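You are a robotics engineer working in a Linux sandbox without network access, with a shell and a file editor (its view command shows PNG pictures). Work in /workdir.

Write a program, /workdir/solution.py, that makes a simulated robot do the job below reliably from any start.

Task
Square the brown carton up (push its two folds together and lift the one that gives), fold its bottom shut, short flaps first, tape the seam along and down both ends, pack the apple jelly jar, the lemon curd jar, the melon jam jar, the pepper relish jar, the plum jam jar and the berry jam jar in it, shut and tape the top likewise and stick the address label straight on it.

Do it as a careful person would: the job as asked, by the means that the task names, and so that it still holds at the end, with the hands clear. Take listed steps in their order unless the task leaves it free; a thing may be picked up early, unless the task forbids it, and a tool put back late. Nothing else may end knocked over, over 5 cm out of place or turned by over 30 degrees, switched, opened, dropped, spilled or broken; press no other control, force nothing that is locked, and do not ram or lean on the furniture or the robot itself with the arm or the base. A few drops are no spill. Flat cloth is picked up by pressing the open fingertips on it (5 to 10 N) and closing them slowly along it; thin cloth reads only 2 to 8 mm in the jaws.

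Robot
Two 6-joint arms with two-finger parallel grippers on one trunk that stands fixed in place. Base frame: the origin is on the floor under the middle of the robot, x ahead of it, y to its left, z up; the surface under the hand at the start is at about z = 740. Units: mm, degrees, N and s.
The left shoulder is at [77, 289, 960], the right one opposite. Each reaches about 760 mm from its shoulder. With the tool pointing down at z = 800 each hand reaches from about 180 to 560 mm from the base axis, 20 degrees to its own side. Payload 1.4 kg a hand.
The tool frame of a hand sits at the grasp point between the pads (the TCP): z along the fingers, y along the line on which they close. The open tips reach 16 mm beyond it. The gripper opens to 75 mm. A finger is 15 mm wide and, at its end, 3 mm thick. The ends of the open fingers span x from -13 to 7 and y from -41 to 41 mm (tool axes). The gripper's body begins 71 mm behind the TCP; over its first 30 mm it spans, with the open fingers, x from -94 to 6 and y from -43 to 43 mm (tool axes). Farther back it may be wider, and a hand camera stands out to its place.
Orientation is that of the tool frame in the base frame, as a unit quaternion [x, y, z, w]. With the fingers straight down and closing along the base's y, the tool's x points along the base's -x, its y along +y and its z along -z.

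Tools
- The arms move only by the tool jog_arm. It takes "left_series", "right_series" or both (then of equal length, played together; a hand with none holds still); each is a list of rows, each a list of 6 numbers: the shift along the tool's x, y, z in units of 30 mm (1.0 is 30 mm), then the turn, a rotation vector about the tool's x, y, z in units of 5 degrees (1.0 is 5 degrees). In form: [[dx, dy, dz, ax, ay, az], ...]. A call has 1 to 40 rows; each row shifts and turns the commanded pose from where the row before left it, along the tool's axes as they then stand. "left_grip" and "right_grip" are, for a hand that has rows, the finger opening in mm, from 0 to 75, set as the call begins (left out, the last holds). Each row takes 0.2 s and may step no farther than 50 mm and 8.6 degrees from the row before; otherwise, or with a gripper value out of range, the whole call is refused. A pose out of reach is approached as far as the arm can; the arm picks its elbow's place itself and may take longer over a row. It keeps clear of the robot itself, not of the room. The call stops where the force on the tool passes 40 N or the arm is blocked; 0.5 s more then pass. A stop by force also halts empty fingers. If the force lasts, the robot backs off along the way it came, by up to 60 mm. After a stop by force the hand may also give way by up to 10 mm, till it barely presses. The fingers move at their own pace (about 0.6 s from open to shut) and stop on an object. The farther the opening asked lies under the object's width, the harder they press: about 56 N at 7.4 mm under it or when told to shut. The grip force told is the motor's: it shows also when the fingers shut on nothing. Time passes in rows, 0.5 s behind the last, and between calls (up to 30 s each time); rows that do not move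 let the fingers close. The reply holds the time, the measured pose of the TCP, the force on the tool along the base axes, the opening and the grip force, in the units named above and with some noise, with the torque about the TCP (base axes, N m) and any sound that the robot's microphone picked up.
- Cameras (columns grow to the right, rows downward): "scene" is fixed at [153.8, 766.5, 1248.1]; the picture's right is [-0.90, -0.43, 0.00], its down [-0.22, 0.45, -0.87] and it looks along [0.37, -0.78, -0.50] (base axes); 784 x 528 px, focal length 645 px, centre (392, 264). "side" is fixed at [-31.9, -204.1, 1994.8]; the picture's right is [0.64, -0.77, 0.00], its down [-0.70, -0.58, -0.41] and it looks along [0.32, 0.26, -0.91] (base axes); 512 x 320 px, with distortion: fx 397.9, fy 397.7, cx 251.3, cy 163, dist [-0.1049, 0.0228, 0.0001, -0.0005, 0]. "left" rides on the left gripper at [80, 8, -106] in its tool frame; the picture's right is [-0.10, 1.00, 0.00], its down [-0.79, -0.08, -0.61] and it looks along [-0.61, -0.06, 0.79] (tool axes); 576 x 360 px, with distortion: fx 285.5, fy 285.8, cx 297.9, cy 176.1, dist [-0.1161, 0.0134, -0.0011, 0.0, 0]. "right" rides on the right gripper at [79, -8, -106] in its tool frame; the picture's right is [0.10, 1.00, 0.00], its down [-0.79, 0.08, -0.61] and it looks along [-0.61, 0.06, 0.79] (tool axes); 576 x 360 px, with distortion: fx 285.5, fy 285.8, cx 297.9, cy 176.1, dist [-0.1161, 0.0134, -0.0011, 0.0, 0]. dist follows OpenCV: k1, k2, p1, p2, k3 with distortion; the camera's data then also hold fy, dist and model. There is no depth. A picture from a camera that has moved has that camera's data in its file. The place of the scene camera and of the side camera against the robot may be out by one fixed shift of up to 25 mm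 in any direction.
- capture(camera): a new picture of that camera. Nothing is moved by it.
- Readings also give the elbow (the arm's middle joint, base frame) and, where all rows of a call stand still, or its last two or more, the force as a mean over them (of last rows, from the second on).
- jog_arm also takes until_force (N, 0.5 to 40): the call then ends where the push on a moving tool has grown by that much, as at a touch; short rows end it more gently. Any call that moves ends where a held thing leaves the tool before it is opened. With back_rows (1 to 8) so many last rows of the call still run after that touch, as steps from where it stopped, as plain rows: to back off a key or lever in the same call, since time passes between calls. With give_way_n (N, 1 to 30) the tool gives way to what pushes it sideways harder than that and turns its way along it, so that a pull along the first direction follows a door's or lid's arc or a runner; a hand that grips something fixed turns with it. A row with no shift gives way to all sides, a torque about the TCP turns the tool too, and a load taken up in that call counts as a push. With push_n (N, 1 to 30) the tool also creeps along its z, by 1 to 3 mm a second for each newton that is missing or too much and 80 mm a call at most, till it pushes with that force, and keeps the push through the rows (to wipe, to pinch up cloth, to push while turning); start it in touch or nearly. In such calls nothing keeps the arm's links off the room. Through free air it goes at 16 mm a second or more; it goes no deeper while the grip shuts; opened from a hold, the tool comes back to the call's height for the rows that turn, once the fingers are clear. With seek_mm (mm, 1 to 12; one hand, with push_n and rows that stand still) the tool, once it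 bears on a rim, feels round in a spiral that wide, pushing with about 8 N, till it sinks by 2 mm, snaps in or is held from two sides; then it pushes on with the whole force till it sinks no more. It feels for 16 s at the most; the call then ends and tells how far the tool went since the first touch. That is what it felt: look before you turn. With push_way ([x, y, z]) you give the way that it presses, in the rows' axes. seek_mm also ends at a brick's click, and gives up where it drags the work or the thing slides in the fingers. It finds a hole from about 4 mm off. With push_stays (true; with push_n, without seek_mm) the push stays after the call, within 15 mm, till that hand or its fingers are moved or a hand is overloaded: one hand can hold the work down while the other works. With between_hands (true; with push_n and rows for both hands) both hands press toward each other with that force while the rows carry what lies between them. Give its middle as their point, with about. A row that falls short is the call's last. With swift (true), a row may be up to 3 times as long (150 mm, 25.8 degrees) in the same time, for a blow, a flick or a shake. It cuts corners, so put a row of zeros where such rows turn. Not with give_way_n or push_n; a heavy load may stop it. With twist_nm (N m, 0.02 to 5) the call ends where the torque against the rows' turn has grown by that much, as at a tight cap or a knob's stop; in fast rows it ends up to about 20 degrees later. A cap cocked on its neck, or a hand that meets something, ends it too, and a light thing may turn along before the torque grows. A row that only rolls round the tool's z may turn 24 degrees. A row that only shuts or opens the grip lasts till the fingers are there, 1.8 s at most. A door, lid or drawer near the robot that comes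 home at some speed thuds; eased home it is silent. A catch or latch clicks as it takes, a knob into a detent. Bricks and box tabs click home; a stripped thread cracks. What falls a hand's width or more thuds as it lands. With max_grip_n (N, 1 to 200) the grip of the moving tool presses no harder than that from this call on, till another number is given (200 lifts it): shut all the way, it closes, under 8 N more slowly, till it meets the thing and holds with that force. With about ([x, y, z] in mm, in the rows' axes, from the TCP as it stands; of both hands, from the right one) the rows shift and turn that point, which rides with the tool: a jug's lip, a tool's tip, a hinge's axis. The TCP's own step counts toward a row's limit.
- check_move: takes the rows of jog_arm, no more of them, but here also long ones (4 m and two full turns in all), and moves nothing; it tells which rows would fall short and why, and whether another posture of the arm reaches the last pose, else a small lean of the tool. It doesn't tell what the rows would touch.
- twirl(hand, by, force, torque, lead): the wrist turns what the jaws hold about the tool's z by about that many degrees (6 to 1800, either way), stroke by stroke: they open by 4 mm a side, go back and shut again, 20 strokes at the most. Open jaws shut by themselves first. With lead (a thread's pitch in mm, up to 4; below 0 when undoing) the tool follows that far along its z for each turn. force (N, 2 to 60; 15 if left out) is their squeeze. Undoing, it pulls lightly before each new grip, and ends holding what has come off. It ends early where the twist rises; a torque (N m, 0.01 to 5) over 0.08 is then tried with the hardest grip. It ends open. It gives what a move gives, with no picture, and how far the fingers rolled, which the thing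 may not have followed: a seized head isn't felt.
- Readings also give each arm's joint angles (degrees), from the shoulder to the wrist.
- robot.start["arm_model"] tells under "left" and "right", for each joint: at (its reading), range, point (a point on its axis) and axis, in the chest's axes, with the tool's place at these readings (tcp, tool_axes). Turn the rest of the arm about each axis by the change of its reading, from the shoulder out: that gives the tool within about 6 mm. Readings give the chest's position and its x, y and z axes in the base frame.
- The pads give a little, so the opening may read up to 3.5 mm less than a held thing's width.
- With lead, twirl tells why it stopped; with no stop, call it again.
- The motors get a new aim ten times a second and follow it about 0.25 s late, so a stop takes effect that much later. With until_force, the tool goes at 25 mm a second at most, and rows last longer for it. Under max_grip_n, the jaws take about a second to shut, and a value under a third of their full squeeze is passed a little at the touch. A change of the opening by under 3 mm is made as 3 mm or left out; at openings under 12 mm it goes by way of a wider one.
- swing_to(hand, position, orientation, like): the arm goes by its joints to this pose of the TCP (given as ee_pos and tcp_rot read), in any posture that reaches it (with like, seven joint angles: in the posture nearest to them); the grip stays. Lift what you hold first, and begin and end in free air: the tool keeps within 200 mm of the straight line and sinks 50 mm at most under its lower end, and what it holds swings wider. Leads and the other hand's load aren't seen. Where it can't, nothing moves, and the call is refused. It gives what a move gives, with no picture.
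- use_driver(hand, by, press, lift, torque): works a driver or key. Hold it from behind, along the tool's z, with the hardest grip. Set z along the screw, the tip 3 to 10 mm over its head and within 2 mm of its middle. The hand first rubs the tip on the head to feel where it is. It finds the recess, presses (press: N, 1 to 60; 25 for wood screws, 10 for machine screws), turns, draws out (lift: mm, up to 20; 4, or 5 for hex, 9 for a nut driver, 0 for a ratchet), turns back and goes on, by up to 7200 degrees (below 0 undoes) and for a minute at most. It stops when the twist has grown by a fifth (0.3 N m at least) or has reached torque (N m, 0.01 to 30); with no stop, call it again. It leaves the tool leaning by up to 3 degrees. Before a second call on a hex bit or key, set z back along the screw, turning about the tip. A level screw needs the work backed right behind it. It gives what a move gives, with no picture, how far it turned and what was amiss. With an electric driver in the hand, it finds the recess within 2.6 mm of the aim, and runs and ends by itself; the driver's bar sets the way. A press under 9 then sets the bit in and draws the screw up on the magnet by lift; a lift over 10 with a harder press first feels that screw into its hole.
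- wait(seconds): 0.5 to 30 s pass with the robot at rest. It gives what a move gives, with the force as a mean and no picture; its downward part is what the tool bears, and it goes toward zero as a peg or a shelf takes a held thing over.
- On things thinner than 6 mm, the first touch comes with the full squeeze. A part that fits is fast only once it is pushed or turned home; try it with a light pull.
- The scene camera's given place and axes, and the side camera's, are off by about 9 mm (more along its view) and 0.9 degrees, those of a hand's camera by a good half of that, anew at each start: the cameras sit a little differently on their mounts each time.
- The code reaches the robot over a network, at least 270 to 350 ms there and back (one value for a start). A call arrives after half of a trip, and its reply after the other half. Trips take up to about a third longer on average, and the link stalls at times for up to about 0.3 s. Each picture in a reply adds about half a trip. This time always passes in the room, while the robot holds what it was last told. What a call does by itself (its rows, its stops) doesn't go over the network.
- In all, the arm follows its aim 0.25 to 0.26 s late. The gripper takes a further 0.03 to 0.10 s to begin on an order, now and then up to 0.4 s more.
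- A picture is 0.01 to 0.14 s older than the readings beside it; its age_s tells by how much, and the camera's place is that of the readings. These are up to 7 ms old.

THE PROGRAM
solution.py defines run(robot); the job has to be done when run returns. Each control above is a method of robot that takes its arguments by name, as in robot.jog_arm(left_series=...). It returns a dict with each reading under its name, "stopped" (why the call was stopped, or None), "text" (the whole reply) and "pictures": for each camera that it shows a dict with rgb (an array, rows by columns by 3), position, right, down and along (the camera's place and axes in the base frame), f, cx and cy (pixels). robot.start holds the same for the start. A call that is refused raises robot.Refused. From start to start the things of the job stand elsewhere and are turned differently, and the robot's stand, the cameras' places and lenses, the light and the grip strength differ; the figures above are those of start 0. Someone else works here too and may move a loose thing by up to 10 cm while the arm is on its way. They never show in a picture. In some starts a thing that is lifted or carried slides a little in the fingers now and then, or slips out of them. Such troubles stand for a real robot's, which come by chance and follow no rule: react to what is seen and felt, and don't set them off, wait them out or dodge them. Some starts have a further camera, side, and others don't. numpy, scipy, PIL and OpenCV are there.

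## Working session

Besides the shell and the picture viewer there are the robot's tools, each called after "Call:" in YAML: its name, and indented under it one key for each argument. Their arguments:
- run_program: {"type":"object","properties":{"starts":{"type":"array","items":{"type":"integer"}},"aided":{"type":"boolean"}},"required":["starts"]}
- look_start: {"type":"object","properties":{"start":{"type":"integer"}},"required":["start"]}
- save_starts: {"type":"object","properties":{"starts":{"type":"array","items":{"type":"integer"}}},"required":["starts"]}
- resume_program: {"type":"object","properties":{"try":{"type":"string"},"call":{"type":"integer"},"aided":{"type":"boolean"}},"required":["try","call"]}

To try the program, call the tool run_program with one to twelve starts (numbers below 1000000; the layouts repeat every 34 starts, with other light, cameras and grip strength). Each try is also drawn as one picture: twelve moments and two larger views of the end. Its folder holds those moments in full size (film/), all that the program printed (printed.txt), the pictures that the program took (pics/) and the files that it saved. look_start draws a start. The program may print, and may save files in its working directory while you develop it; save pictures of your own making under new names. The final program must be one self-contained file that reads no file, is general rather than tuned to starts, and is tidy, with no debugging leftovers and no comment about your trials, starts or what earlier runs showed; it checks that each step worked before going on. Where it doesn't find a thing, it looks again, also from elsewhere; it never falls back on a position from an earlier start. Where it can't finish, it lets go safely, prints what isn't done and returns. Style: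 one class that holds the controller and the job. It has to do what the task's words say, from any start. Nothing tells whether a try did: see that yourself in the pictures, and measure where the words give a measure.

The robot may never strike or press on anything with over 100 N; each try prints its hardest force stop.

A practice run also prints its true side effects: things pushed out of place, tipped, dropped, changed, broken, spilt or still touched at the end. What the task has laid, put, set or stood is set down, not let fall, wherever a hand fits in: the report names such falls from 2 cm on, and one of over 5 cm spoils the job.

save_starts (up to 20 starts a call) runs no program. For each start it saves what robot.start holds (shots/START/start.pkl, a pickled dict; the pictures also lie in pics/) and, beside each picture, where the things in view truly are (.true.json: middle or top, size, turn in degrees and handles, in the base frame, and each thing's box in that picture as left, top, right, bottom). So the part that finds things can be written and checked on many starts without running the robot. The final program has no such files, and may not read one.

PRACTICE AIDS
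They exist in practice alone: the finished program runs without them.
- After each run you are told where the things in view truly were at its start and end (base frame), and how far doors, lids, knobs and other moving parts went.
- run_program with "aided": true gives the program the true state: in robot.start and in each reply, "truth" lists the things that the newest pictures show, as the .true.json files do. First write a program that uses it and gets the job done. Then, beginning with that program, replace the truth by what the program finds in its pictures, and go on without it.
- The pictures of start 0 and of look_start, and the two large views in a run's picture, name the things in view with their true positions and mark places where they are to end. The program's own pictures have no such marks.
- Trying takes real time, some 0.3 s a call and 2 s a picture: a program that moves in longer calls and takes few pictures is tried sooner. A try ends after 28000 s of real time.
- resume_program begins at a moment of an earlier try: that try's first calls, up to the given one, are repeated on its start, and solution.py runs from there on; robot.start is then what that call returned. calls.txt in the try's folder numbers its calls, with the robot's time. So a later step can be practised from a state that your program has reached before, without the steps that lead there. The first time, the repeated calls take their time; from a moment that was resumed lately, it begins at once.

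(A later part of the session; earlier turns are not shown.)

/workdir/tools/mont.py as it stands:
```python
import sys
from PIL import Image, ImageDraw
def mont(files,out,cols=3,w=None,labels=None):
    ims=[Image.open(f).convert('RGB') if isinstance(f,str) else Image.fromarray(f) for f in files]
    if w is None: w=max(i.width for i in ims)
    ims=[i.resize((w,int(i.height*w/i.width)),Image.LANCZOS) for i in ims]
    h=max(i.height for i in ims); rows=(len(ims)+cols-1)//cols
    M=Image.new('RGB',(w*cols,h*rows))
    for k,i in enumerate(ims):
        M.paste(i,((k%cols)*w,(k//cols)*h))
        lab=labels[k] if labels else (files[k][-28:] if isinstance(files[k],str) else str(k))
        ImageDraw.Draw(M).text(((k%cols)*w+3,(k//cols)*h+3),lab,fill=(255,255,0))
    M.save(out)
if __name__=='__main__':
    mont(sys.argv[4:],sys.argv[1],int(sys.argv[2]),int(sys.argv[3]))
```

```bash
cd /workdir; cat src/10_geometry.py src/20_model.py src/30_shapes.py
```

```text
"""Erect a flat carton, tape its bottom, pack six jars in it, tape its top and label it."""
import re
from collections import namedtuple
from functools import lru_cache

import cv2
import numpy as np
from scipy import ndimage
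from scipy.optimize import least_squares
from scipy.sparse.csgraph import dijkstra
from scipy.spatial.transform import Rotation

# ---------------------------------------------------------------- the robot (mm, degrees, N)

HANDS = ("left", "right")
OTHER = {"left": "right", "right": "left"}
SIDE = {"left": 1, "right": -1}
LOW = np.array([-148.0, -88, 2, -88, 2, -118])
HIGH = np.array([173.0, 118, 175, 88, 178, 118])
UPPER_ARM, WRIST_LINK = 264.0, 74.0
FOREARM = np.array([245.0, 0, 60])
HAND_OFFSET = np.array([44.0, 0, 166.3])
FLANGE = np.array([[0.0, 0, 1], [0, 1, 0], [-1, 0, 0]])
GIVE = np.degrees(1 / np.array([80.0, 80, 80, 10, 10, 10]))  # servo give, degrees per N m
FLEX = np.array([0.12, 0.12, 0.12, 0.2, 0.2, 0.2])  # give of the links, which the motors do not read
FRICTION = np.array([0.35, 0.9, 1.0, 1.0, 0.65, 0.6])  # how far a joint rests short of its aim
PLAY = np.array([0.12, 0.2, 0.2, 0.1, 0.1, 0.08])  # how far a link trails its motor
LINK_MASS = (1.4, 1.0, 0.45, 0.4, 0.7)
TIP = np.array([-3.0, 0, 16])
DOWN = np.diag([-1.0, 1, -1])
X, Y, Z = np.eye(3)
NONE = np.zeros(3)

# A point of a path: the TCP's pose, and the force that the hand exerts at a point of the tool.
Way = namedtuple("Way", "p R force at", defaults=(NONE, TIP))


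def vec(*values):
    return np.array(values, float)


def unit(v):
    v = np.asarray(v, float)
    return v / np.linalg.norm(v, axis=-1, keepdims=True)


def cross(a, b):
    return np.array([a[1] * b[2] - a[2] * b[1], a[2] * b[0] - a[0] * b[2], a[0] * b[1] - a[1] * b[0]])


def cos(angle):
    return np.cos(np.radians(angle))


def sin(angle):
    return np.sin(np.radians(angle))


def atan(y, x):
    return np.degrees(np.arctan2(y, x))


def wrap(angle, period=360):
    return (angle + period / 2) % period - period / 2


def rx(angle):
    c, s = cos(angle), sin(angle)
    return np.array([[1, 0, 0], [0, c, -s], [0, s, c]])


def ry(angle):
    c, s = cos(angle), sin(angle)
    return np.array([[c, 0, s], [0, 1, 0], [-s, 0, c]])


def rz(angle):
    c, s = cos(angle), sin(angle)
    return np.array([[c, -s, 0], [s, c, 0], [0, 0, 1]])


def turn(rotation_vector):
    return cv2.Rodrigues(np.radians(np.asarray(rotation_vector, float)))[0]


def turn_of(R):
    return np.degrees(Rotation.from_matrix(R).as_rotvec())


def frame(z, y):
    """The axes whose z is given and whose y is as near as may be to the given one."""
    z = unit(z)
    y = unit(y - z * (z @ y))
    return np.column_stack([cross(y, z), y, z])


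def place(point, R, force=NONE, at=TIP):
    """The way point that brings the tool's point `at` to `point`."""
    at = np.asarray(at, float)
    return Way(np.asarray(point, float) - R @ at, R, np.asarray(force, float), at)


def blend(a, b, t):
    """Between two way points, with the second one's tool point on a straight line."""
    R = a.R @ turn(turn_of(a.R.T @ b.R) * t)
    point = (1 - t) * (a.p + a.R @ b.at) + t * (b.p + b.R @ b.at)
    return place(point, R, (1 - t) * a.force + t * b.force, b.at)


def shoulder(hand):
    return vec(60, 300 * SIDE[hand], 960)


def chain(hand, q):
    """The TCP's pose, and a point on each joint's axis with that axis."""
    s = SIDE[hand]
    R1 = rz(-s * q[0])
    p2 = shoulder(hand) + 20 * R1[:, 0]
    p3 = p2 + UPPER_ARM * (R1 @ ry(q[1]))[:, 2]
    p4 = p3 + R1 @ ry(q[1] + q[2] - 90) @ FOREARM
    R4 = R1 @ ry(q[1] + q[2] + q[3] - 90)
    p5 = p4 + WRIST_LINK * R4[:, 0]
    R5 = R4 @ rz(s * (q[4] - 90))
    R = R5 @ rx(-s * q[5]) @ FLANGE
    points = np.array([shoulder(hand), p2, p3, p4, p5, p5])
    axes = np.array([-s * Z, R1[:, 1], R1[:, 1], R1[:, 1], s * R4[:, 2], -s * R5[:, 0]])
    return p5 + R @ HAND_OFFSET, R, points, axes


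def forward(hand, q):
    return chain(hand, q)[:2]


def inverse(hand, p, R):
    """Joint angles for a pose, and how many degrees are left to the nearest limit."""
    s = SIDE[hand]
    w = p - R @ HAND_OFFSET - shoulder(hand)
    azimuth = atan(w[1], w[0])
    R1 = rz(azimuth)
    z = R1.T @ R[:, 2]
    yaw = np.degrees(np.arcsin(np.clip(z[1], -1, 1)))
    pitch = wrap(atan(-z[2], z[0]) - 60) + 60
    out = np.hypot(w[0], w[1]) - 20 - WRIST_LINK * cos(pitch)
    up = w[2] + WRIST_LINK * sin(pitch)
    a, b = UPPER_ARM, np.linalg.norm(FOREARM)
    beyond = np.hypot(out, up) - a - b
    d = np.clip(np.hypot(out, up), 20, a + b - 1e-6)
    q2 = atan(out, up) - np.degrees(np.arccos(np.clip((a * a + d * d - b * b) / (2 * a * d), -1, 1)))
    bend = 180 - np.degrees(np.arccos(np.clip((a * a + b * b - d * d) / (2 * a * b), -1, 1)))
    q3 = bend + atan(FOREARM[2], FOREARM[0])
    M = (R1 @ ry(pitch) @ rz(yaw)).T @ R @ FLANGE.T
    q = vec(-s * azimuth, q2, q3, pitch - q2 - q3 + 90, 90 + s * yaw, -s * atan(M[2, 1], M[1, 1]))
    stretch = (bend - 10) / 2 if beyond < 0 else -5 - beyond
    return q, min((q - LOW).min(), (HIGH - q).min(), stretch)


def torques(hand, q, force, at):
    """Joint torques (N m) with which the arm exerts a force at a point of its tool."""
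    p, R, points, axes = chain(hand, q)
    return (np.cross(p + R @ at - points, force) * axes).sum(1) / 1000


def weight_torques(hand, q):
    """Joint torques (N m) that the arm's own weight puts on it."""
    _, R, points, axes = chain(hand, q)
    middles = (points[1:4] + points[2:5]) / 2
    centres = np.vstack([middles, points[4], points[4] + R @ vec(5, 0, 70)])
    arms = centres[None] - points[:, None]
    moments = arms[..., 0] * axes[:, 1:2] - arms[..., 1] * axes[:, 0:1]
    return (np.triu(np.ones((6, 6)))[:, 1:] * moments) @ LINK_MASS * 9.81e-3


# What a start leaves unknown about an arm: its joints' zeros, their sag under the arm's weight,
# their play, the place of its foot, and how its camera sits.
OFFSET, SAG, SLACK, BASE, MOUNT = slice(0, 6), slice(6, 12), slice(12, 18), slice(18, 21), slice(21, 27)
ERROR_SPREAD = np.r_[[1.5] * 6, 0.01, 0.12, 0.15, 0.6, 0.6, 0.01, [0.15] * 6, [6.0] * 3, [7.0] * 3, [0.7] * 3]


def true_pose(hand, q, sense, weight, error):
    p, R = forward(hand, q + error[OFFSET] + error[SAG] * weight - (PLAY + error[SLACK]) * sense)
    return p + error[BASE], R




# ---------------------------------------------------------------- shapes, to keep clear of things

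Block = namedtuple("Block", "centre axes half")
TABLE = 740.0
CLEAR = 25.0
ROBOT_BODY = [Block(vec(0, 0, 790), np.eye(3), vec(175, 430, 50)), Block(vec(-50, 0, 1200), np.eye(3), vec(70, 70, 400))]
ROBOT_BODY += [Block(shoulder(hand) - 60 * Z, np.eye(3), vec(45, 45, 70)) for hand in HANDS]
FIXTURES = ROBOT_BODY + [Block(vec(500, 0, TABLE - 500), np.eye(3), vec(2000, 2000, 500))]


def hand_balls(hand, opening):
    """Balls (x, y, z, radius) that fill the fingers, the gripper and the camera, in tool axes."""
    finger = [(-3, 1, 9, 8), (-5, 3, -8, 10), (-7, 5, -28, 13), (-28, 6, -38, 12), (-8, 8, -48, 14),
              (-50, 8, -54, 13), (-10, 24, -68, 16), (-44, 22, -68, 16), (-78, 22, -68, 16)]
    balls = [(x, s * (opening / 2 + y), z, r) for x, y, z, r in finger for s in (-1, 1)]
    balls += [(x, y, -87, 21) for x in (-14, -44, -74) for y in (-24, 24)]
    side = 8 * SIDE[hand]
    return np.array(balls + [(-44, 0, -120, 32), (-44, 0, -160, 34), (12, side, -135, 14),
                             (45, side, -128, 12), (80, side, -115, 22)], float)


def moved(balls, p, R):
    return np.column_stack([p + balls[:, :3] @ R.T, balls[:, 3]])


def arm_balls(hand, q, balls):
    """The hand's balls and the arm's in the base frame."""
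    p, R, points, axes = chain(hand, q)
    links = [points[4] + SIDE[hand] * axes[4] * 50, points[3], (points[3] + points[4]) / 2]
    links += list(np.linspace(points[3], points[2], 7)[1:]) + list(np.linspace(points[2], points[1], 6)[1:-1])
    return np.vstack([moved(balls, p, R), np.column_stack([links, np.full(len(links), 37.0)])])


def gap(a, b):
    """The least distance between two sets of balls."""
    return (np.linalg.norm(a[:, None, :3] - b[:, :3], axis=2) - a[:, None, 3] - b[:, 3]).min()


def block_gap(balls, blocks):
    """The least distance between balls and blocks."""
    centres, axes, halves = (np.array(part) for part in zip(*blocks))
    out = np.abs((balls[None, :, :3] - centres[:, None]) @ axes) - halves[:, None]
    return (np.linalg.norm(np.maximum(out, 0), axis=2) + np.minimum(out.max(2), 0) - balls[:, 3]).min()


def hits(eye, points, blocks):
    """Which rays from an eye through points meet a block."""
    centres, axes, halves = (np.array(part) for part in zip(*blocks))
    start, along = (eye - centres)[:, None] @ axes, (points - eye) @ axes + 1e-9
    middle, half = -start / along, halves[:, None] / np.abs(along)
    return ((middle - half).max(2) < (middle + half).min(2)).any(0)


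def standing(place_on_table, yaw, size):
    """A block that stands on the table."""
    return Block(vec(*place_on_table[:2], TABLE + size[2] / 2), rz(yaw), vec(*size) / 2)


def route(start, goal, clearance, extra):
    """Joint waypoints of a short path between two postures that keeps CLEAR, or less near its
    ends where they have less. `extra` are postures worth passing through."""
    weights = vec(1, 1, 1, 0.5, 0.5, 0.3)
    ends = [(q, clearance(q) - 2) for q in (start, goal)]

    def free(q, need):
        return clearance(q) >= min(need, *(c + np.linalg.norm((q - end) * weights) for end, c in ends))

    def passable(a, b, need):
        count = 2 + int(np.linalg.norm((b - a) * weights) / 2)
        return all(free(a + (b - a) * t, need) for t in rng.permutation(np.linspace(0, 1, count + 1)[1:-1]))

    rng = np.random.default_rng(0)
    for need, samples in ((CLEAR, 0), (CLEAR, 80), (CLEAR / 2, 160), (3, 240)):
        drawn = [start + (goal - start) * np.clip(rng.uniform(-0.3, 1.3), 0, 1)
                 + rng.normal(size=6) * rng.uniform(3, 25) for _ in range(samples)]
        nodes = np.array([start, goal] + [q for q in np.clip(extra + drawn, LOW + 4, HIGH - 4) if free(q, need)])
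        cost = np.linalg.norm((nodes[:, None] - nodes) * weights, axis=2) + 5
        known = set()
        for _ in range(400):
            before = dijkstra(cost, indices=1, return_predecessors=True)[1]
            if before[0] < 0:
                break
            path = [0]
            while path[-1] != 1:
                path.append(before[path[-1]])
            for a, b in zip(path, path[1:]):
                if (a, b) not in known and not passable(nodes[a], nodes[b], need):
                    cost[a, b] = cost[b, a] = 0
                    break
                known.add((a, b))
            else:
                return nodes[path]
    return None
```

```bash
cd /workdir; cat src/33_things.py src/36_vision.py src/50_seeing.py
```

```text
# ---------------------------------------------------------------- the things

# A shape is a set of points on a thing's edges with the edges' directions. If it has blocks, what
# counts of it in a picture is their silhouette; else it is a level outline that runs anticlockwise.
Shape = namedtuple("Shape", "points along blocks", defaults=(None,))

LONG, SHORT, CARD, FLAP = 210.0, 150.0, 4.0, 75.0
LONG_HINGE, SHORT_HINGE = 51.5, 47.5  # from the middle of the walls, along the carton's axis
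JAR_RADIUS, JAR_HEIGHT, JAR_DISC = 25.5, 43.0, 16.0
LABEL_SIZE, LABEL_HEIGHT = vec(114, 76), TABLE + 75


class Carton(namedtuple("Carton", "centre axes corner upper lower")):
    """The carton. Its axes run to the right along the front wall, across to the back wall, and
    along the walls' creases to the end that is worked on. `corner` is the angle between the front
    and the left wall; `upper` and `lower` tell how far the flaps of that end and of the other one
    are folded in, in the order left, right, front, back."""
    __slots__ = ()


def walls(carton):
    """For the left, right, front and back wall: its middle, its outward and its level direction."""
    e, n, _ = carton.axes.T
    side, out = e * cos(carton.corner) + n * sin(carton.corner), e * sin(carton.corner) - n * cos(carton.corner)
    return [(carton.centre + to + outward * CARD / 2, outward, level) for to, outward, level in
            ((-e * LONG / 2, -out, side), (e * LONG / 2, out, side), (-side * SHORT / 2, -n, e), (side * SHORT / 2, n, e))]


def carton_blocks(carton):
    blocks, axis = [], carton.axes[:, 2]
    for k, (middle, out, level) in enumerate(walls(carton)):
        half, hinge = ((SHORT / 2, SHORT_HINGE), (LONG / 2, LONG_HINGE))[k // 2]
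        blocks.append(Block(middle, np.column_stack([level, axis, out]), vec(half - 1, hinge, CARD / 2)))
        for end, fold in ((axis, carton.upper[k]), (-axis, carton.lower[k])):
            up, face = end * cos(fold) - out * sin(fold), out * cos(fold) + end * sin(fold)
            blocks.append(Block(middle + end * hinge + up * FLAP / 2, np.column_stack([level, up, face]),
                                vec(half - 3, FLAP / 2, CARD / 2)))
    return blocks


def resting(carton):
    """The carton raised or lowered till it rests on the table."""
    lowest = min(b.centre[2] - np.abs(b.axes[2]) @ b.half for b in carton_blocks(carton))
    return carton._replace(centre=carton.centre + Z * (TABLE - lowest))


def flat_carton(x, y, yaw):
    """The flat carton; at yaw 0 its bottom flaps point to the robot."""
    return resting(Carton(vec(x, y, 0), rz(yaw) @ np.column_stack([-Y, Z, -X]), 2.0, np.zeros(4), np.zeros(4)))


def changed(carton, change):
    """The carton shifted in x and y, turned, sheared, and with its upper flaps folded further."""
    return resting(Carton(carton.centre + vec(*change[:2], 0), rz(change[2]) @ carton.axes,
                          carton.corner + change[3], carton.upper + change[4:8], carton.lower))


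def carton_shape(carton):
    blocks = carton_blocks(carton)
    steps = np.linspace(-0.86, 0.86, 9)
    spots = np.array([(t, side, face) if k == 0 else (side, t, face)
                      for k in (0, 1) for side in (-1, 1) for face in (-1, 1) for t in steps])
    along = np.repeat([X, Y], len(spots) // 2, axis=0)
    return Shape(np.vstack([b.centre + (spots * b.half) @ b.axes.T for b in blocks]),
                 np.vstack([along @ b.axes.T for b in blocks]), blocks)


def circle(centre, radius, count=24):
    angles = np.arange(count) * 360 / count
    out = np.column_stack([cos(angles), sin(angles), 0 * angles])
    return Shape(centre + radius * out, np.cross(Z, out))


def rectangle(centre, size, spacing=10):
    corners = vec([1, 1, 0], [-1, 1, 0], [-1, -1, 0], [1, -1, 0], [1, 1, 0]) * (*size, 0) / 2 + centre
    return joined(*(line(a, b, spacing) for a, b in zip(corners, corners[1:])))


def line(a, b, spacing=10):
    points = np.linspace(a, b, 3 + int(np.linalg.norm(b - a) / spacing))[1:-1]
    return Shape(points, np.tile(unit(b - a), (len(points), 1)))


def joined(*shapes):
    return Shape(np.vstack([s.points for s in shapes]), np.vstack([s.along for s in shapes]))


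def placed(shape, x, y, yaw=0):
    R = rz(yaw)
    return Shape(shape.points @ R.T + (x, y, 0), shape.along @ R.T)


# ---------------------------------------------------------------- pictures

# A picture freed of distortion, with its camera's pose, focal length and centre, the balls of the
# arms that may hide things in it, and for a hand's camera the arm's state.
View = namedtuple("View", "camera rgb p R f centre arms state")


def rectified(picture):
    f, centre = float(picture["f"]), vec(picture["cx"], picture["cy"])
    rgb = np.ascontiguousarray(picture["rgb"], np.uint8)
    if picture.get("dist") is not None:
        lens, plain = (vec([f, 0, centre[0]], [0, fy, centre[1]], [0, 0, 1]) for fy in (picture.get("fy", f), f))
        maps = cv2.initUndistortRectifyMap(lens, vec(*picture["dist"]), None, plain, rgb.shape[1::-1], cv2.CV_32FC1)
        rgb = cv2.remap(rgb, *maps, cv2.INTER_CUBIC, borderMode=cv2.BORDER_REPLICATE)
    return rgb, f, centre


def camera_pose(picture):
    axes = np.column_stack([picture[name] for name in ("right", "down", "along")])
    return vec(*picture["position"]), Rotation.from_matrix(axes).as_matrix()


def project(view, points):
    local = (points - view.p) @ view.R
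    return local[..., :2] / np.maximum(local[..., 2:], 1.0) * view.f + view.centre


def sample(image, pixels):
    spots = np.clip(pixels, -9, 9999).reshape(-1, pixels.shape[-2], 2).astype(np.float32)
    values = cv2.remap(image, spots, None, cv2.INTER_LINEAR, borderMode=cv2.BORDER_REPLICATE)
    return values.reshape(pixels.shape[:-1] + image.shape[2:])


def visible(view, points):
    """Which points lie in the picture and are not hidden by an arm."""
    pixels = project(view, points)
    inside = ((pixels > 4) & (pixels < np.array(view.rgb.shape[1::-1]) - 5)).all(1)
    rays, to = unit(points - view.p), view.arms[:, :3] - view.p
    depth = rays @ to.T
    hidden = ((to * to).sum(1) - depth ** 2 < view.arms[:, 3] ** 2) & (depth > 0)
    return inside & ~(hidden & (depth < np.linalg.norm(points - view.p, axis=1)[:, None])).any(1)


def ramp(value, low, high):
    return np.clip((value - low) / (high - low), 0, 1).astype(np.float32)


def log_colours(rgb):
    return np.moveaxis(np.log(cv2.GaussianBlur(rgb.astype(np.float32), (0, 0), 0.8) + 6), 2, 0)


# Tones tell for each pixel, from 0 to 1, how much it looks like the inside of an outline.

def card_tone(rgb):
    r, g, b = log_colours(rgb)
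    return ramp(r - g + (g - b) / 2, 0.12, 0.32)


def pale_tone(rgb):
    colours = log_colours(rgb)
    return ramp(colours.max(0) - colours.min(0), 0.6, 0.3)


def white_tone(rgb):
    darkest = log_colours(rgb).min(0)
    return ramp(darkest - np.percentile(darkest, 98), -0.9, -0.5)


def red_tone(rgb):
    r, g, b = log_colours(rgb)
    return ramp(r - g - np.maximum(g - b, 0), 0.1, 0.45)


def green_tone(rgb):
    r, g, b = log_colours(rgb)
    return ramp(g - (2 * r + b) / 3, 0.04, 0.12)


def outline(shape, view):
    """The points of a shape that make its outline in a view, and their outward directions."""
    if shape.blocks is None:
        index, outward = np.arange(len(shape.points)), np.cross(shape.along, Z)
        return index, outward
    index = np.tile(np.arange(len(shape.points)), 2)
    outward = np.cross(shape.along, unit(shape.points - view.p))
    outward = np.vstack([outward, -outward]) / (np.linalg.norm(outward, axis=1)[index, None] + 1e-6)
    for by, wanted in ((0.4, False), (-2.5, True), (3, False), (7, False)):
        keep = hits(view.p, shape.points[index] + by * outward, shape.blocks) == wanted
        index, outward = index[keep], outward[keep]
    return index, outward


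def search(views, tones, shape, pivot, reach, step, turns=(0,)):
    """How well a shape's outline fits the pictures at each shift and turn about a pivot: the share
    of it that has the right tones on its two sides, and the x, y and turn for each of these."""
    xs, ys = (np.arange(-r, r + step / 2, step) for r in np.broadcast_to(reach, 2))
    shifts = np.stack(np.meshgrid(xs, ys, [0], indexing="ij"), -1).reshape(-1, 1, 3)
    score, count = np.zeros((2, len(turns), len(shifts)))
    for view, tone in zip(views, tones):
        index, outward = outline(shape, view)
        thin = slice(None, None, 1 + len(index) // 60)
        points, outward = shape.points[index][thin], outward[thin]
        rows, columns = np.mgrid[:tone.shape[0]:4, :tone.shape[1]:4]
        rays = np.column_stack([np.column_stack([columns.ravel(), rows.ravel()]) - view.centre, np.full(rows.size, view.f)])
        clear = visible(view, view.p + unit(rays) @ view.R.T * np.linalg.norm(pivot - view.p))
        clear = np.pad(clear.reshape(rows.shape)[1:-1, 1:-1], 1).astype(np.float32)
        for k, angle in enumerate(turns if len(points) else ()):
            inner, outer = (project(view, (points + outward * by - pivot) @ rz(angle).T + pivot + shifts)
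                            for by in (-0.7 * step - 1, 0.7 * step + 1))
            seen = np.minimum(sample(clear, inner / 4), sample(clear, outer / 4))
            score[k] += (seen * sample(tone, inner) * (1 - sample(tone, outer))).mean(1)
            count[k] += seen.mean(1)
    places = np.stack(np.meshgrid(turns, xs, ys, indexing="ij"), -1)[..., [1, 2, 0]]
    return (score / (count + 0.15 * len(views) ** 0.5)).reshape(places.shape[:3]), places


def peaks(score, places, count):
    """The best places of a search that are not next to a better one, with their scores."""
    tops = (score == ndimage.maximum_filter(score, 5)) & (score > 0)
    order = np.argsort(-score[tops])[:count]
    return list(zip(places[tops][order], score[tops][order]))


def snap(view, tone, shape, reach):
    """Find the edges near a shape's outline: the points' numbers, the edge's pixel and normal for
    each of them, and how many points were looked for."""
    index, outward = outline(shape, view)
    keep = visible(view, shape.points[index])
    index, outward = index[keep], outward[keep]
    if not len(index):
        return index, np.zeros((0, 2)), np.zeros((0, 2)), 0
    points = shape.points[index]
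    pixels = project(view, points)
    normals = unit((project(view, points + shape.along[index]) - pixels)[:, ::-1] * (1, -1) + 1e-9)
    normals *= np.sign(((project(view, points + outward) - pixels) * normals).sum(1))[:, None]
    steps = np.arange(-reach - 4, reach + 4.1, 0.5)
    across = pixels[:, None] + steps[:, None] * normals[:, None]
    inside = ndimage.uniform_filter1d(sample(tone, across), 5, axis=1)
    colour = np.sqrt(sample(cv2.GaussianBlur(view.rgb.astype(np.float32), (0, 0), 0.6), across) + 4)
    slope = np.linalg.norm(colour[:, 10:-6] - colour[:, 6:-10], axis=2)
    gate = np.maximum(inside[:, 3:-13] - inside[:, 13:-3], 0)
    crest = slope == ndimage.maximum_filter1d(slope, 3, axis=1)
    best = (crest * gate * np.sqrt(slope) * np.exp(-(steps[8:-8] / reach) ** 2 / 2))[:, 1:-1].argmax(1) + 1
    rows = np.arange(len(index))
    a, b, c = (slope[rows, best + k] for k in (-1, 0, 1))
    offset = steps[8:-8][best] + np.clip((a - c) / np.minimum(a - 2 * b + c, -1e-6), -1, 1) / 4
    found = (gate[rows, best] > 0.3) & crest[rows, best]
    return index[found], (pixels + offset[:, None] * normals)[found], normals[found], len(index)


def adjust(misses, values, mean, spread, scale, rounds=2):
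    """The values that make the misses small, with little heed to those far beyond scale, and
    that keep within their spread of their mean."""
    free = np.flatnonzero(spread)
    values = np.array(values, float)
    for _ in range(rounds):
        now = misses(values)
        slopes = np.array([(misses(values + 0.01 * spread[k] * (np.arange(len(values)) == k)) - now) * 100
                           for k in free]).T
        away, step = (values - mean)[free] / spread[free], np.zeros(len(free))
        for tolerance in (3 * scale, 2 * scale, scale, scale, scale):
            weighted = slopes.T / (tolerance ** 2 + (now + slopes @ step) ** 2)
            step = -np.linalg.solve(weighted @ slopes + np.eye(len(free)), weighted @ now + away)
        values[free] += step * spread[free]
    return values


def fit(views, tones, model, values, spread, reaches=(10, 6, 4, 3), slack=1.0):
    """Fit a shape, made by model from values, to the edges in pictures, each of which may be
    `slack` pixels out. Gives the values and the share of the outline that was found."""
    count = len(values)
    mean = values = np.r_[values, np.zeros(2 * len(views))]
    spread = np.r_[spread, np.full(2 * len(views), slack)]
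    shape_for = lru_cache(32)(lambda *v: model(vec(*v)))
    for reach in reaches:
        shape, shifts = shape_for(*values[:count]), values[count:].reshape(-1, 2)
        edges = [snap(v._replace(centre=v.centre + s), t, shape, reach) for v, t, s in zip(views, tones, shifts)]

        def misses(values):
            points = shape_for(*values[:count]).points
            return np.concatenate([((project(view, points[index]) + shift - pixels) * normals).sum(1) / 2
                                   for view, shift, (index, pixels, normals, _) in
                                   zip(views, values[count:].reshape(-1, 2), edges)])
        values = adjust(misses, values, mean, spread, max(reach / 10, 0.4), rounds=1)
    return values[:count], (np.abs(misses(values)) < 0.9).sum() / (sum(e[3] for e in edges) + 5)

    # ------------------------------------------------------------ seeing

    def view_of(self, camera, picture):
        """A picture as a view; a hand's camera is placed by the arm's joints."""
        rgb, f, centre = rectified(picture)
        p, R = camera_pose(picture)
        arms = np.vstack([arm_balls(h, self.posture(h), self.balls(h)) for h in HANDS])
        if camera in HANDS:
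            seat, seat_axes = self.seat[camera]
            q = inverse(camera, p - R @ seat_axes.T @ seat, R @ seat_axes.T)[0]
            way = self.way[camera]
            state = (q - FLEX * self.burden(camera, q, way.force, way.at), self.sense[camera].copy(),
                     weight_torques(camera, q))
        else:
            state = (p, R)
        view = self.located(View(camera, rgb, p, R, f, centre, arms, state), self.error)
        if camera in HANDS:
            own = moved(self.balls(camera), *true_pose(camera, *state, self.error[camera]))
            other = OTHER[camera]
            arms = np.vstack([own, arm_balls(other, self.posture(other), self.balls(other))])
        return view._replace(arms=arms[np.linalg.norm(arms[:, :3] - view.p, axis=1) > arms[:, 3] + 32])

    def located(self, view, error):
        """A view with its camera where the errors put it."""
        if view.camera in HANDS:
            (p, R), (seat, seat_axes) = true_pose(view.camera, *view.state, error[view.camera]), self.seat[view.camera]
            mount = error[view.camera][MOUNT]
            return view._replace(p=p + R @ (seat + mount[:3]), R=R @ turn(mount[3:]) @ seat_axes)
        (p, R), off = view.state, error[view.camera]
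        return view._replace(p=p + off[:3], R=turn(off[3:]) @ R)

    def look(self, *cameras):
        return [self.view_of(c, self.robot.capture(camera=c)["pictures"][c]) for c in cameras]
```

```bash
cd /workdir; cat src/40_motion.py dev.py build.sh; cat tmp/v1.py tools/vt.py
```

```text
class Packer:
    """The controller of both arms and the packing job."""

    class Failed(Exception):
        """A step that could not be done."""

    def __init__(self, robot):
        self.robot = robot
        self.reading = robot.start
        self.error = {h: np.zeros(len(ERROR_SPREAD)) for h in HANDS}
        self.error["scene"] = np.zeros(6)
        self.load = {h: (0.0, NONE) for h in HANDS}
        self.sense = {h: np.zeros(6) for h in HANDS}
        self.trim = {h: np.zeros(6) for h in HANDS}
        self.holding = None
        self.carried = {h: np.zeros((0, 4)) for h in HANDS}
        self.blocks = {}
        self.aim, self.meant, self.way, self.seat = {}, {}, {}, {}
        for hand in HANDS:
            self.resync(hand)
            (p, R), (eye, axes) = self.pose(hand), camera_pose(robot.start["pictures"][hand])
            self.seat[hand] = (R.T @ (eye - p), R.T @ axes)

    # ------------------------------------------------------------ where the hands are

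    def joints(self, hand):
        R = Rotation.from_quat(self.reading[hand + "_tcp_rot"]).as_matrix()
        return inverse(hand, np.array(self.reading[hand + "_ee_pos"]), R)[0]

    def opening(self, hand):
        return self.reading[hand + "_opening"]

    def burden(self, hand, q, force=NONE, at=TIP):
        """Joint torques for what the hand carries and for the force that it exerts."""
        weight, centre = self.load[hand]
        return torques(hand, q, weight * Z, centre) + torques(hand, q, force, at)

    def pose(self, hand):
        """The TCP's true pose, as far as it is known."""
        q, way = self.joints(hand), self.way.get(hand)
        effort = self.burden(hand, q, way.force, way.at) if way else np.zeros(6)
        return true_pose(hand, q - FLEX * effort, self.sense[hand], weight_torques(hand, q), self.error[hand])

    def point(self, hand, at=TIP):
        p, R = self.pose(hand)
        return p + R @ at

    def resync(self, hand):
        """After a call that fell short the arm's aim is where it stands."""
        self.aim[hand] = self.meant[hand] = self.joints(hand)
        self.trim[hand] = np.zeros(6)
        self.way.pop(hand, None)
        self.way[hand] = Way(*self.pose(hand))

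    def solve(self, hand, way):
        """The joint readings at which the hand truly is at a way point, and their margin."""
        error = self.error[hand]
        q, margin = inverse(hand, way.p - error[BASE], way.R)
        q = q - error[OFFSET] - error[SAG] * weight_torques(hand, q)
        return q + FLEX * self.burden(hand, q, way.force, way.at), margin

    # ------------------------------------------------------------ moving

    def aims_along(self, hand, ways):
        """Joint aims that make up for the arm's give and friction along a path."""
        aims = []
        for way in ways:
            q, _ = self.solve(hand, way)
            step = (q - self.meant[hand]) / 0.25
            self.sense[hand] = np.clip(self.sense[hand] + step, -1, 1)
            self.meant[hand], self.way[hand] = q, way
            lead = GIVE * self.burden(hand, q, way.force, way.at) + (FRICTION + PLAY) * self.sense[hand]
            aims.append(np.clip(q + lead + self.trim[hand], LOW + 0.5, HIGH - 0.5))
        return aims

    def rows(self, hand, start, aims):
        p, R = forward(hand, start)
        rows = []
        for q in aims:
            p1, R1 = forward(hand, q)
            rows.append(np.r_[R.T @ (p1 - p) / 30, turn_of(R.T @ R1) / 5])
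            p, R = p1, R1
        return np.array(rows)

    def play(self, aims, grip=None, rest=1, creep=None, **options):
        """Run series of joint aims; False where the robot stopped short. With creep no call goes
        farther than that, so that a hand may bear on something that does not yield."""
        series = {h: [self.aim[h]] for h in aims}
        travel = [0.0]
        for k in range(max(len(a) for a in aims.values()) + rest):
            goal = {h: a[min(k, len(a) - 1)] for h, a in aims.items()}
            sizes = np.array([self.rows(h, series[h][-1], [goal[h]])[0] for h in aims])
            shift, swing = np.linalg.norm(sizes.reshape(-1, 2, 3), axis=2).max(0) * (30, 5)
            count = 1 + int(max(shift / (creep / 2 if creep else 45), swing / 8))
            travel += [max(shift, 2.5 * swing) / count] * count
            for h in aims:
                series[h] += list(np.linspace(series[h][-1], goal[h], count + 1)[1:])
        first = 1
        while first < len(travel):
            count = int(np.clip((np.cumsum(travel[first:]) <= (creep or np.inf)).sum(), 1, 40))
            call = dict(options)
            for h in aims:
                part = series[h][first:first + count]
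                call[h + "_series"] = self.rows(h, self.aim[h], part).tolist()
                if grip and h in grip:
                    call[h + "_grip"] = float(grip[h])
                self.aim[h] = part[-1]
            self.reading = self.robot.jog_arm(**call)
            why = self.reading["stopped"] or ""
            if "held thing left" in why and not self.holding:
                first += int(re.search(r"row (\d+)", why)[1]) - 1
                self.aim.update({h: self.joints(h) for h in aims})
                return self.play({h: series[h][first:] for h in aims}, grip, 0, creep, **options)
            if why or "out of reach" in self.reading["text"]:
                for h in aims:
                    self.resync(h)
                return False
            first += count
        return True

    def move(self, paths, step=20, swing=5, **options):
        """Take one hand or both along straight pieces through way points, in step."""
        fine = {h: [self.way[h]] for h in paths}
        for k in range(max(len(p) for p in paths.values())):
            legs = {h: (fine[h][-1], p[min(k, len(p) - 1)]) for h, p in paths.items()}
            count = 1 + int(max(max(np.linalg.norm(b.p - a.p) / step,
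                                    np.linalg.norm(turn_of(a.R.T @ b.R)) / swing,
                                    np.linalg.norm(b.force - a.force) / 3) for a, b in legs.values()))
            for h, (a, b) in legs.items():
                fine[h] += [blend(a, b, (i + 1) / count) for i in range(count)]
        return self.play({h: self.aims_along(h, fine[h][1:]) for h in paths}, **options)

    def swing(self, goals, **options):
        """Take one hand or both to way points by their joints."""
        ends = {h: (inverse(h, *self.way[h][:2])[0], inverse(h, *w[:2])[0]) for h, w in goals.items()}
        count = 1 + int(max(np.abs(b - a) @ vec(1, 1, 1, 0.6, 0.6, 0.6) for a, b in ends.values()) / 8)
        ways = {h: [Way(*forward(h, q)) for q in np.linspace(a, b, count + 1)[1:-1]] + [goals[h]]
                for h, (a, b) in ends.items()}
        return self.play({h: self.aims_along(h, ways[h]) for h in goals}, **options)

    def settle(self, *hands, tries=2, within=1.5):
        """Bring hands in free air the last millimetres to their way points."""
        for _ in range(tries):
            aims = {}
            for h in hands:
                way, q = self.way[h], self.joints(h)
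                p, R = self.pose(h)
                if np.linalg.norm(p + R @ way.at - way.p - way.R @ way.at) < within:
                    continue
                short = np.clip(self.meant[h] + PLAY * self.sense[h] - q, -5, 5)
                short[np.abs(short) < 0.12] = 0
                sense = np.where(short == 0, self.sense[h], np.sign(short))
                self.trim[h] = np.clip(self.trim[h] + 0.4 * short, -3, 3)
                aims[h] = [self.aim[h] + short + 0.8 * FRICTION * (sense - self.sense[h])]
                self.sense[h] = sense
            if not aims:
                break
            self.play(aims, rest=2)

    def go(self, hand, *ways, grip=None, exact=False, **options):
        done = self.move({hand: ways}, grip=None if grip is None else {hand: grip},
                         rest=2 if exact else 1, **options)
        if done and exact:
            self.settle(hand)
        return done

    def grip(self, hand, opening, **options):
        self.play({hand: [self.aim[hand]]}, grip={hand: opening}, rest=3, **options)
        return self.opening(hand)

    def shifted(self, hand, by, force=NONE):
        way = self.way[hand]
        return Way(way.p + by, way.R, np.asarray(force, float), way.at)


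    # ------------------------------------------------------------ keeping clear

    def posture(self, hand):
        return inverse(hand, *self.way[hand][:2])[0]

    def balls(self, hand, opening=None):
        opening = self.opening(hand) if opening is None else opening
        return np.vstack([hand_balls(hand, opening), self.carried[hand]])

    def clearance(self, hand, opening=None, but=()):
        """A function that tells how far a posture of the arm keeps from everything else."""
        other = OTHER[hand]
        balls, beside = self.balls(hand, opening), arm_balls(other, self.posture(other), self.balls(other))
        blocks = FIXTURES + [block for name, block in self.blocks.items() if name not in but]

        def clearance(q):
            arm = arm_balls(hand, q, balls)
            return min(gap(arm, beside), gap(arm[:len(balls)], arm[-4:]), block_gap(arm[:-3], blocks))
        return clearance

    def travel(self, hand, way, grip=None, exact=False):
        """Take a hand to a way point round whatever is known to be in the way."""
        goal, margin = inverse(hand, way.p, way.R)
        if margin < 0:
            raise self.Failed(f"the {hand} hand cannot reach its place")
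        raised = [inverse(hand, w.p + Z * up - w.R[:, 2] * back, w.R) for w in (self.way[hand], way)
                  for up, back in ((40, 0), (90, 0), (150, 0), (220, 0), (0, 50), (40, 50), (90, 100))]
        clearance = self.clearance(hand, max(self.opening(hand), grip or 0))
        path = route(self.posture(hand), goal, clearance, [q for q, left in raised if left > -20])
        if path is None:
            raise self.Failed(f"no free way for the {hand} hand")
        ways = []
        for a, b in zip(path, path[1:]):
            count = 1 + int(np.abs(b - a) @ vec(1, 1, 1, 0.6, 0.6, 0.6) / 8)
            ways += [Way(*forward(hand, q)) for q in np.linspace(a, b, count + 1)[[*range(1, count + 1), count]]]
        done = self.play({hand: self.aims_along(hand, ways[:-2] + [way])}, rest=2 if exact else 1,
                         grip=None if grip is None else {hand: grip})
        if done and exact:
            self.settle(hand)
        return done
import sys,glob,pickle,os; sys.path.insert(0,'/workdir')
from packer import *
import packer
np.set_printoptions(precision=1,suppress=True,linewidth=200)
LOG=None
def log(*a):
    global LOG
    if LOG is None: LOG=open('log.txt','w')
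    print(*a,file=LOG,flush=True)
def gunR(az,lam):
    m=rz(az)[:,0]; gx=-(Z*cos(lam)+m*sin(lam)); gy=-m*cos(lam)+Z*sin(lam)
    return np.column_stack([gx,gy,cross(gx,gy)])
def gun_true(T,R0):
    t=T['red tape gun']; c=np.array(t['centre']); hd=np.array(t['handles'][0])-c
    def res(w):
        R=turn(w)@R0; a=t['yaw']
        return np.r_[R@[-93.8,-16.9,0]-hd,(np.degrees(np.arccos(R[2,2]))-t['tilt'])*1.5,(R[1,0]*cos(a)-R[0,0]*sin(a))*100,w/50]
    R=turn(least_squares(res,np.zeros(3),diff_step=None,x_scale=1).x)@R0
    return c+R@[141.5,-50.5,0],R
class Counter:
    def __init__(s,robot): s.r=robot; s.n=0
    def __getattr__(s,k):
        
        if k=='spy': return None
        f=getattr(s.r,k)
        if k in('start','Refused'): return f
        def g(*a,**kw):
            s.n+=1; r=f(*a,**kw)
            if k=='jog_arm' and getattr(s,'spy',None): s.spy(kw,r)
            return r
        return g
class Abort(Exception): pass
def safe(f):
    def run(robot):
        try: f(robot)
        except Abort: pass
    return run
class Dev(Packer):
    verbose=False; strict=True; holding=None
    def __init__(s,robot,state=None):
        robot=Counter(robot); s.T={}
        if state:
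            s.carried={h:np.zeros((0,4)) for h in HANDS}; s.blocks={}; s.__dict__.update(pickle.load(open('/workdir/runs/'+state+'.state','rb'))); robot.n=s.calls; s.robot=robot
            if 'left_ee_pos' in robot.start:
                log('resumed',state,'drift',[np.array(robot.start[h+'_ee_pos'])-s.reading[h+'_ee_pos'] for h in HANDS])
        else: super().__init__(robot)
    def spy(s,kw,r):
        s.reading=r
        for h in HANDS:
            if h+'_series' in kw:
                q=s.joints(h); p0,R0=forward(h,s.aim[h]); p1,R1=forward(h,q); rows=np.array(kw[h+'_series'])
                log('   ',s.robot.n,h[0],len(rows),'cmd',round(np.linalg.norm(rows[:,:3].sum(0))*30),'lag',round(np.linalg.norm(p0-p1)),round(np.linalg.norm(turn_of(R0.T@R1))),s.aim[h]-q,'p',p1,'F',np.array(r[h+'_ft_force']),r['clock'])
    def mark(s,name):
        s.reading=s.robot.wait(seconds=0.5); s.calls=s.robot.n; s.reading={k:v for k,v in s.reading.items() if k not in('pictures','truth')}
        pickle.dump({k:v for k,v in s.__dict__.items() if k!='robot'},open(name+'.state','wb')); log('MARK',name,'call',s.calls,'t',s.reading['clock'])
    def play(s,aims,*a,**k):
        w={h:s.way[h] for h in aims}; ok=super().play(aims,*a,**k)
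        ex=[l for l in s.reading['text'].split('\n') if l and not l.startswith(('clock','left_','right_','chest','left joints','right joints','stops so far','stopped in'))]
        if s.verbose:
            for h in aims: log(f"  t={s.reading['clock']} {h[0]} at={s.point(h,w[h].at)} err={s.point(h,w[h].at)-w[h].p-w[h].R@w[h].at} F={np.array(s.reading[h+'_ft_force'])} op={s.opening(h)}")
        if ex or not ok: log('   !!',s.robot.n,(s.reading['stopped'] or '')[:90],ex)
        if not ok and s.strict and not k.get('until_force'): s.see('ABORT'); raise Abort()
        return ok
    def solve(s,h,w):
        q,m=super().solve(h,w)
        if m<0 and s.robot.n!=getattr(s,'_w',0): s._w=s.robot.n; log('   UNREACH',h,w.p,q,round(m))
        return q,m
    def cap(s,*cs):
        for c in cs:
            r=s.robot.capture(camera=c); s.pic=r['pictures'][c]
            for t in r.get('truth',[]): s.T[t['name']]=dict(t,fresh=True)
    def see(s,tag='',cams=('scene',)):
        for t in s.T.values(): t['fresh']=False
        s.cap(*cams); o=[]
        for k,t in sorted(s.T.items()):
            if not t['fresh']: continue
            if 'carton' in k and 'leaflet' not in k:
                n=''.join(w[0] for w in k[13:].split())
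                if 'now' in t: o.append(f"{n}={t['now']:.0f}")
                elif not n: o.append(f"root={t['centre']} yaw={t['yaw']} tilt={t['tilt']}")
                elif n!='i': o.append(str(t))
            elif not any(w in k for w in('jar','label','gun','leaflet')): o.append(str(t))
        log('T',tag,*o)
    def start0(s):
        s.error['left'][OFFSET]=[.38,.26,.28,.16,-.11,-.98]; s.error['left'][SAG]=[0,0,.28,.07,.2,0]; s.error['left'][BASE]=[13.8,6.4,10.8]
        s.error['right'][OFFSET]=[.03,.16,.97,-.86,.33,-2.1]; s.error['right'][SAG]=[0,0,-.13,.35,.76,0]
        for h in HANDS: s.resync(h)
def parts(th,fl):
    e,n,a=np.eye(3); s=cos(th)*e+sin(th)*n; si=sin(th)*e-cos(th)*n
    W={'front':(105*e,n,89,51.5),'back':(105*e+150*s,-n,89,51.5),'left':(75*s,si,85,47.5),'right':(210*e+75*s,-si,85,47.5)}
    o={}
    for k,(c,inn,far,h) in W.items():
        o['brown carton'+('' if k=='front' else f' {k} wall')]=c
        for end,sg in(('bottom',1),('top',-1)):
            nm=f'brown carton {k} {end} flap'; f=fl.get(nm,0); o[nm]=c+sg*a*(h+(far-h)*cos(f))+inn*(far-h)*sin(f)
    return o
def tube(T):
    """origin (corner A, mid height), frame (e,n,a), theta from fresh truth"""
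    F={k:t for k,t in T.items() if t['fresh']}
    th=[t['now'] if 'back' not in k else 180-t['now'] for k,t in F.items() if k.endswith(' wall')]; th=np.mean(th)
    P=parts(th,{k:t['now'] for k,t in F.items() if 'flap' in k}); ks=[k for k in P if k in F]
    A=np.array([P[k] for k in ks]); B=np.array([F[k]['centre'] for k in ks],float)
    R=Rotation.align_vectors(B-B.mean(0),A-A.mean(0))[0].as_matrix(); o=B.mean(0)-R@A.mean(0)
    return o,R,th
def margin(h,ways): return round(min(inverse(h,w.p,w.R)[1] for w in ways))
def fresh(robot):
    r=robot.wait(seconds=0.5)
    for h in HANDS: r=robot.swing_to(hand=h,position=r[h+'_ee_pos'],orientation=r[h+'_tcp_rot']) if not globals().__setitem__('_a'+h,(r[h+'_ee_pos'],r[h+'_tcp_rot'])) else 0
    d=Dev(robot); d.reading=r; d.start0(); d.error['left'][BASE][2]=2.
    for h in HANDS:
        p,q=globals()['_a'+h]; d.aim[h]=inverse(h,np.array(p),Rotation.from_quat(q).as_matrix())[0]
    return d
#!/bin/bash
cd /workdir; cat src/*.py > packer.py
import sys; sys.path.insert(0,'/workdir/tools')
from vt import *
T=pickle.load(open('tmp/truth.pkl','rb')); ims=[]
for s in range(34):
    d,V=start(s); t0=time.time(); v=V[0]; tone=card_tone(v.rgb); c=flat_carton(450,130,0)
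    sc,pl=search([v],[tone],carton_shape(c),c.centre,(220,240),20,np.arange(-90,90,7.5)); pk=peaks(sc,pl,3)
    R=[fit([v],[tone],lambda x:carton_shape(flat_carton(*x)),p+(450,130,0),[30,30,10],reaches=(14,8,5,3),slack=.1) for p,_ in pk]
    x,q=max(R,key=lambda r:r[1]); t=T[s].get('brown carton'); tr=None
    if t: tr=np.r_[np.array(t['centre'][:2])+rz(t['yaw'])[:2,0]*75,wrap(t['yaw']+90,180)]
    print(s,[round(b,2) for a,b in pk],[round(r[1],2) for r in R],x,None if tr is None else x-tr,round(time.time()-t0,1))
    if s in(3,6,10,14,16,27): ims.append(draw(v,carton_shape(flat_carton(*x)),tone))
mont(ims,'tmp/m.png',3,640)
import sys,pickle,time,glob; sys.path.insert(0,'/workdir'); sys.path.insert(0,'/workdir/tools')
from packer import *
from mont import mont
np.set_printoptions(precision=1,suppress=True,linewidth=200)
class Rb:
    def __init__(s,st): s.start=st
def start(s):
    st=pickle.load(open(f'/workdir/shots/{s}/start.pkl','rb')); d=Packer(Rb(st)); return d,[d.view_of(c,st['pictures'][c]) for c in('scene','left','right')]
def draw(v,shape,tone=None,z=1,reach=3):
    im=cv2.resize(v.rgb,None,fx=z,fy=z,interpolation=cv2.INTER_CUBIC); i,o=outline(shape,v); P=shape.points[i]
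    for u,k in zip(project(v,P),visible(v,P)): cv2.circle(im,tuple(np.clip((u+.5)*z-.5,-99,9999).round().astype(int)),1,(255,0,255) if k else (0,0,255),-1)
    if tone is not None:
        for u in snap(v,tone,shape,reach)[1]: im[int((u[1]+.5)*z)%im.shape[0],int((u[0]+.5)*z)%im.shape[1]]=(0,255,255)
    return im
```

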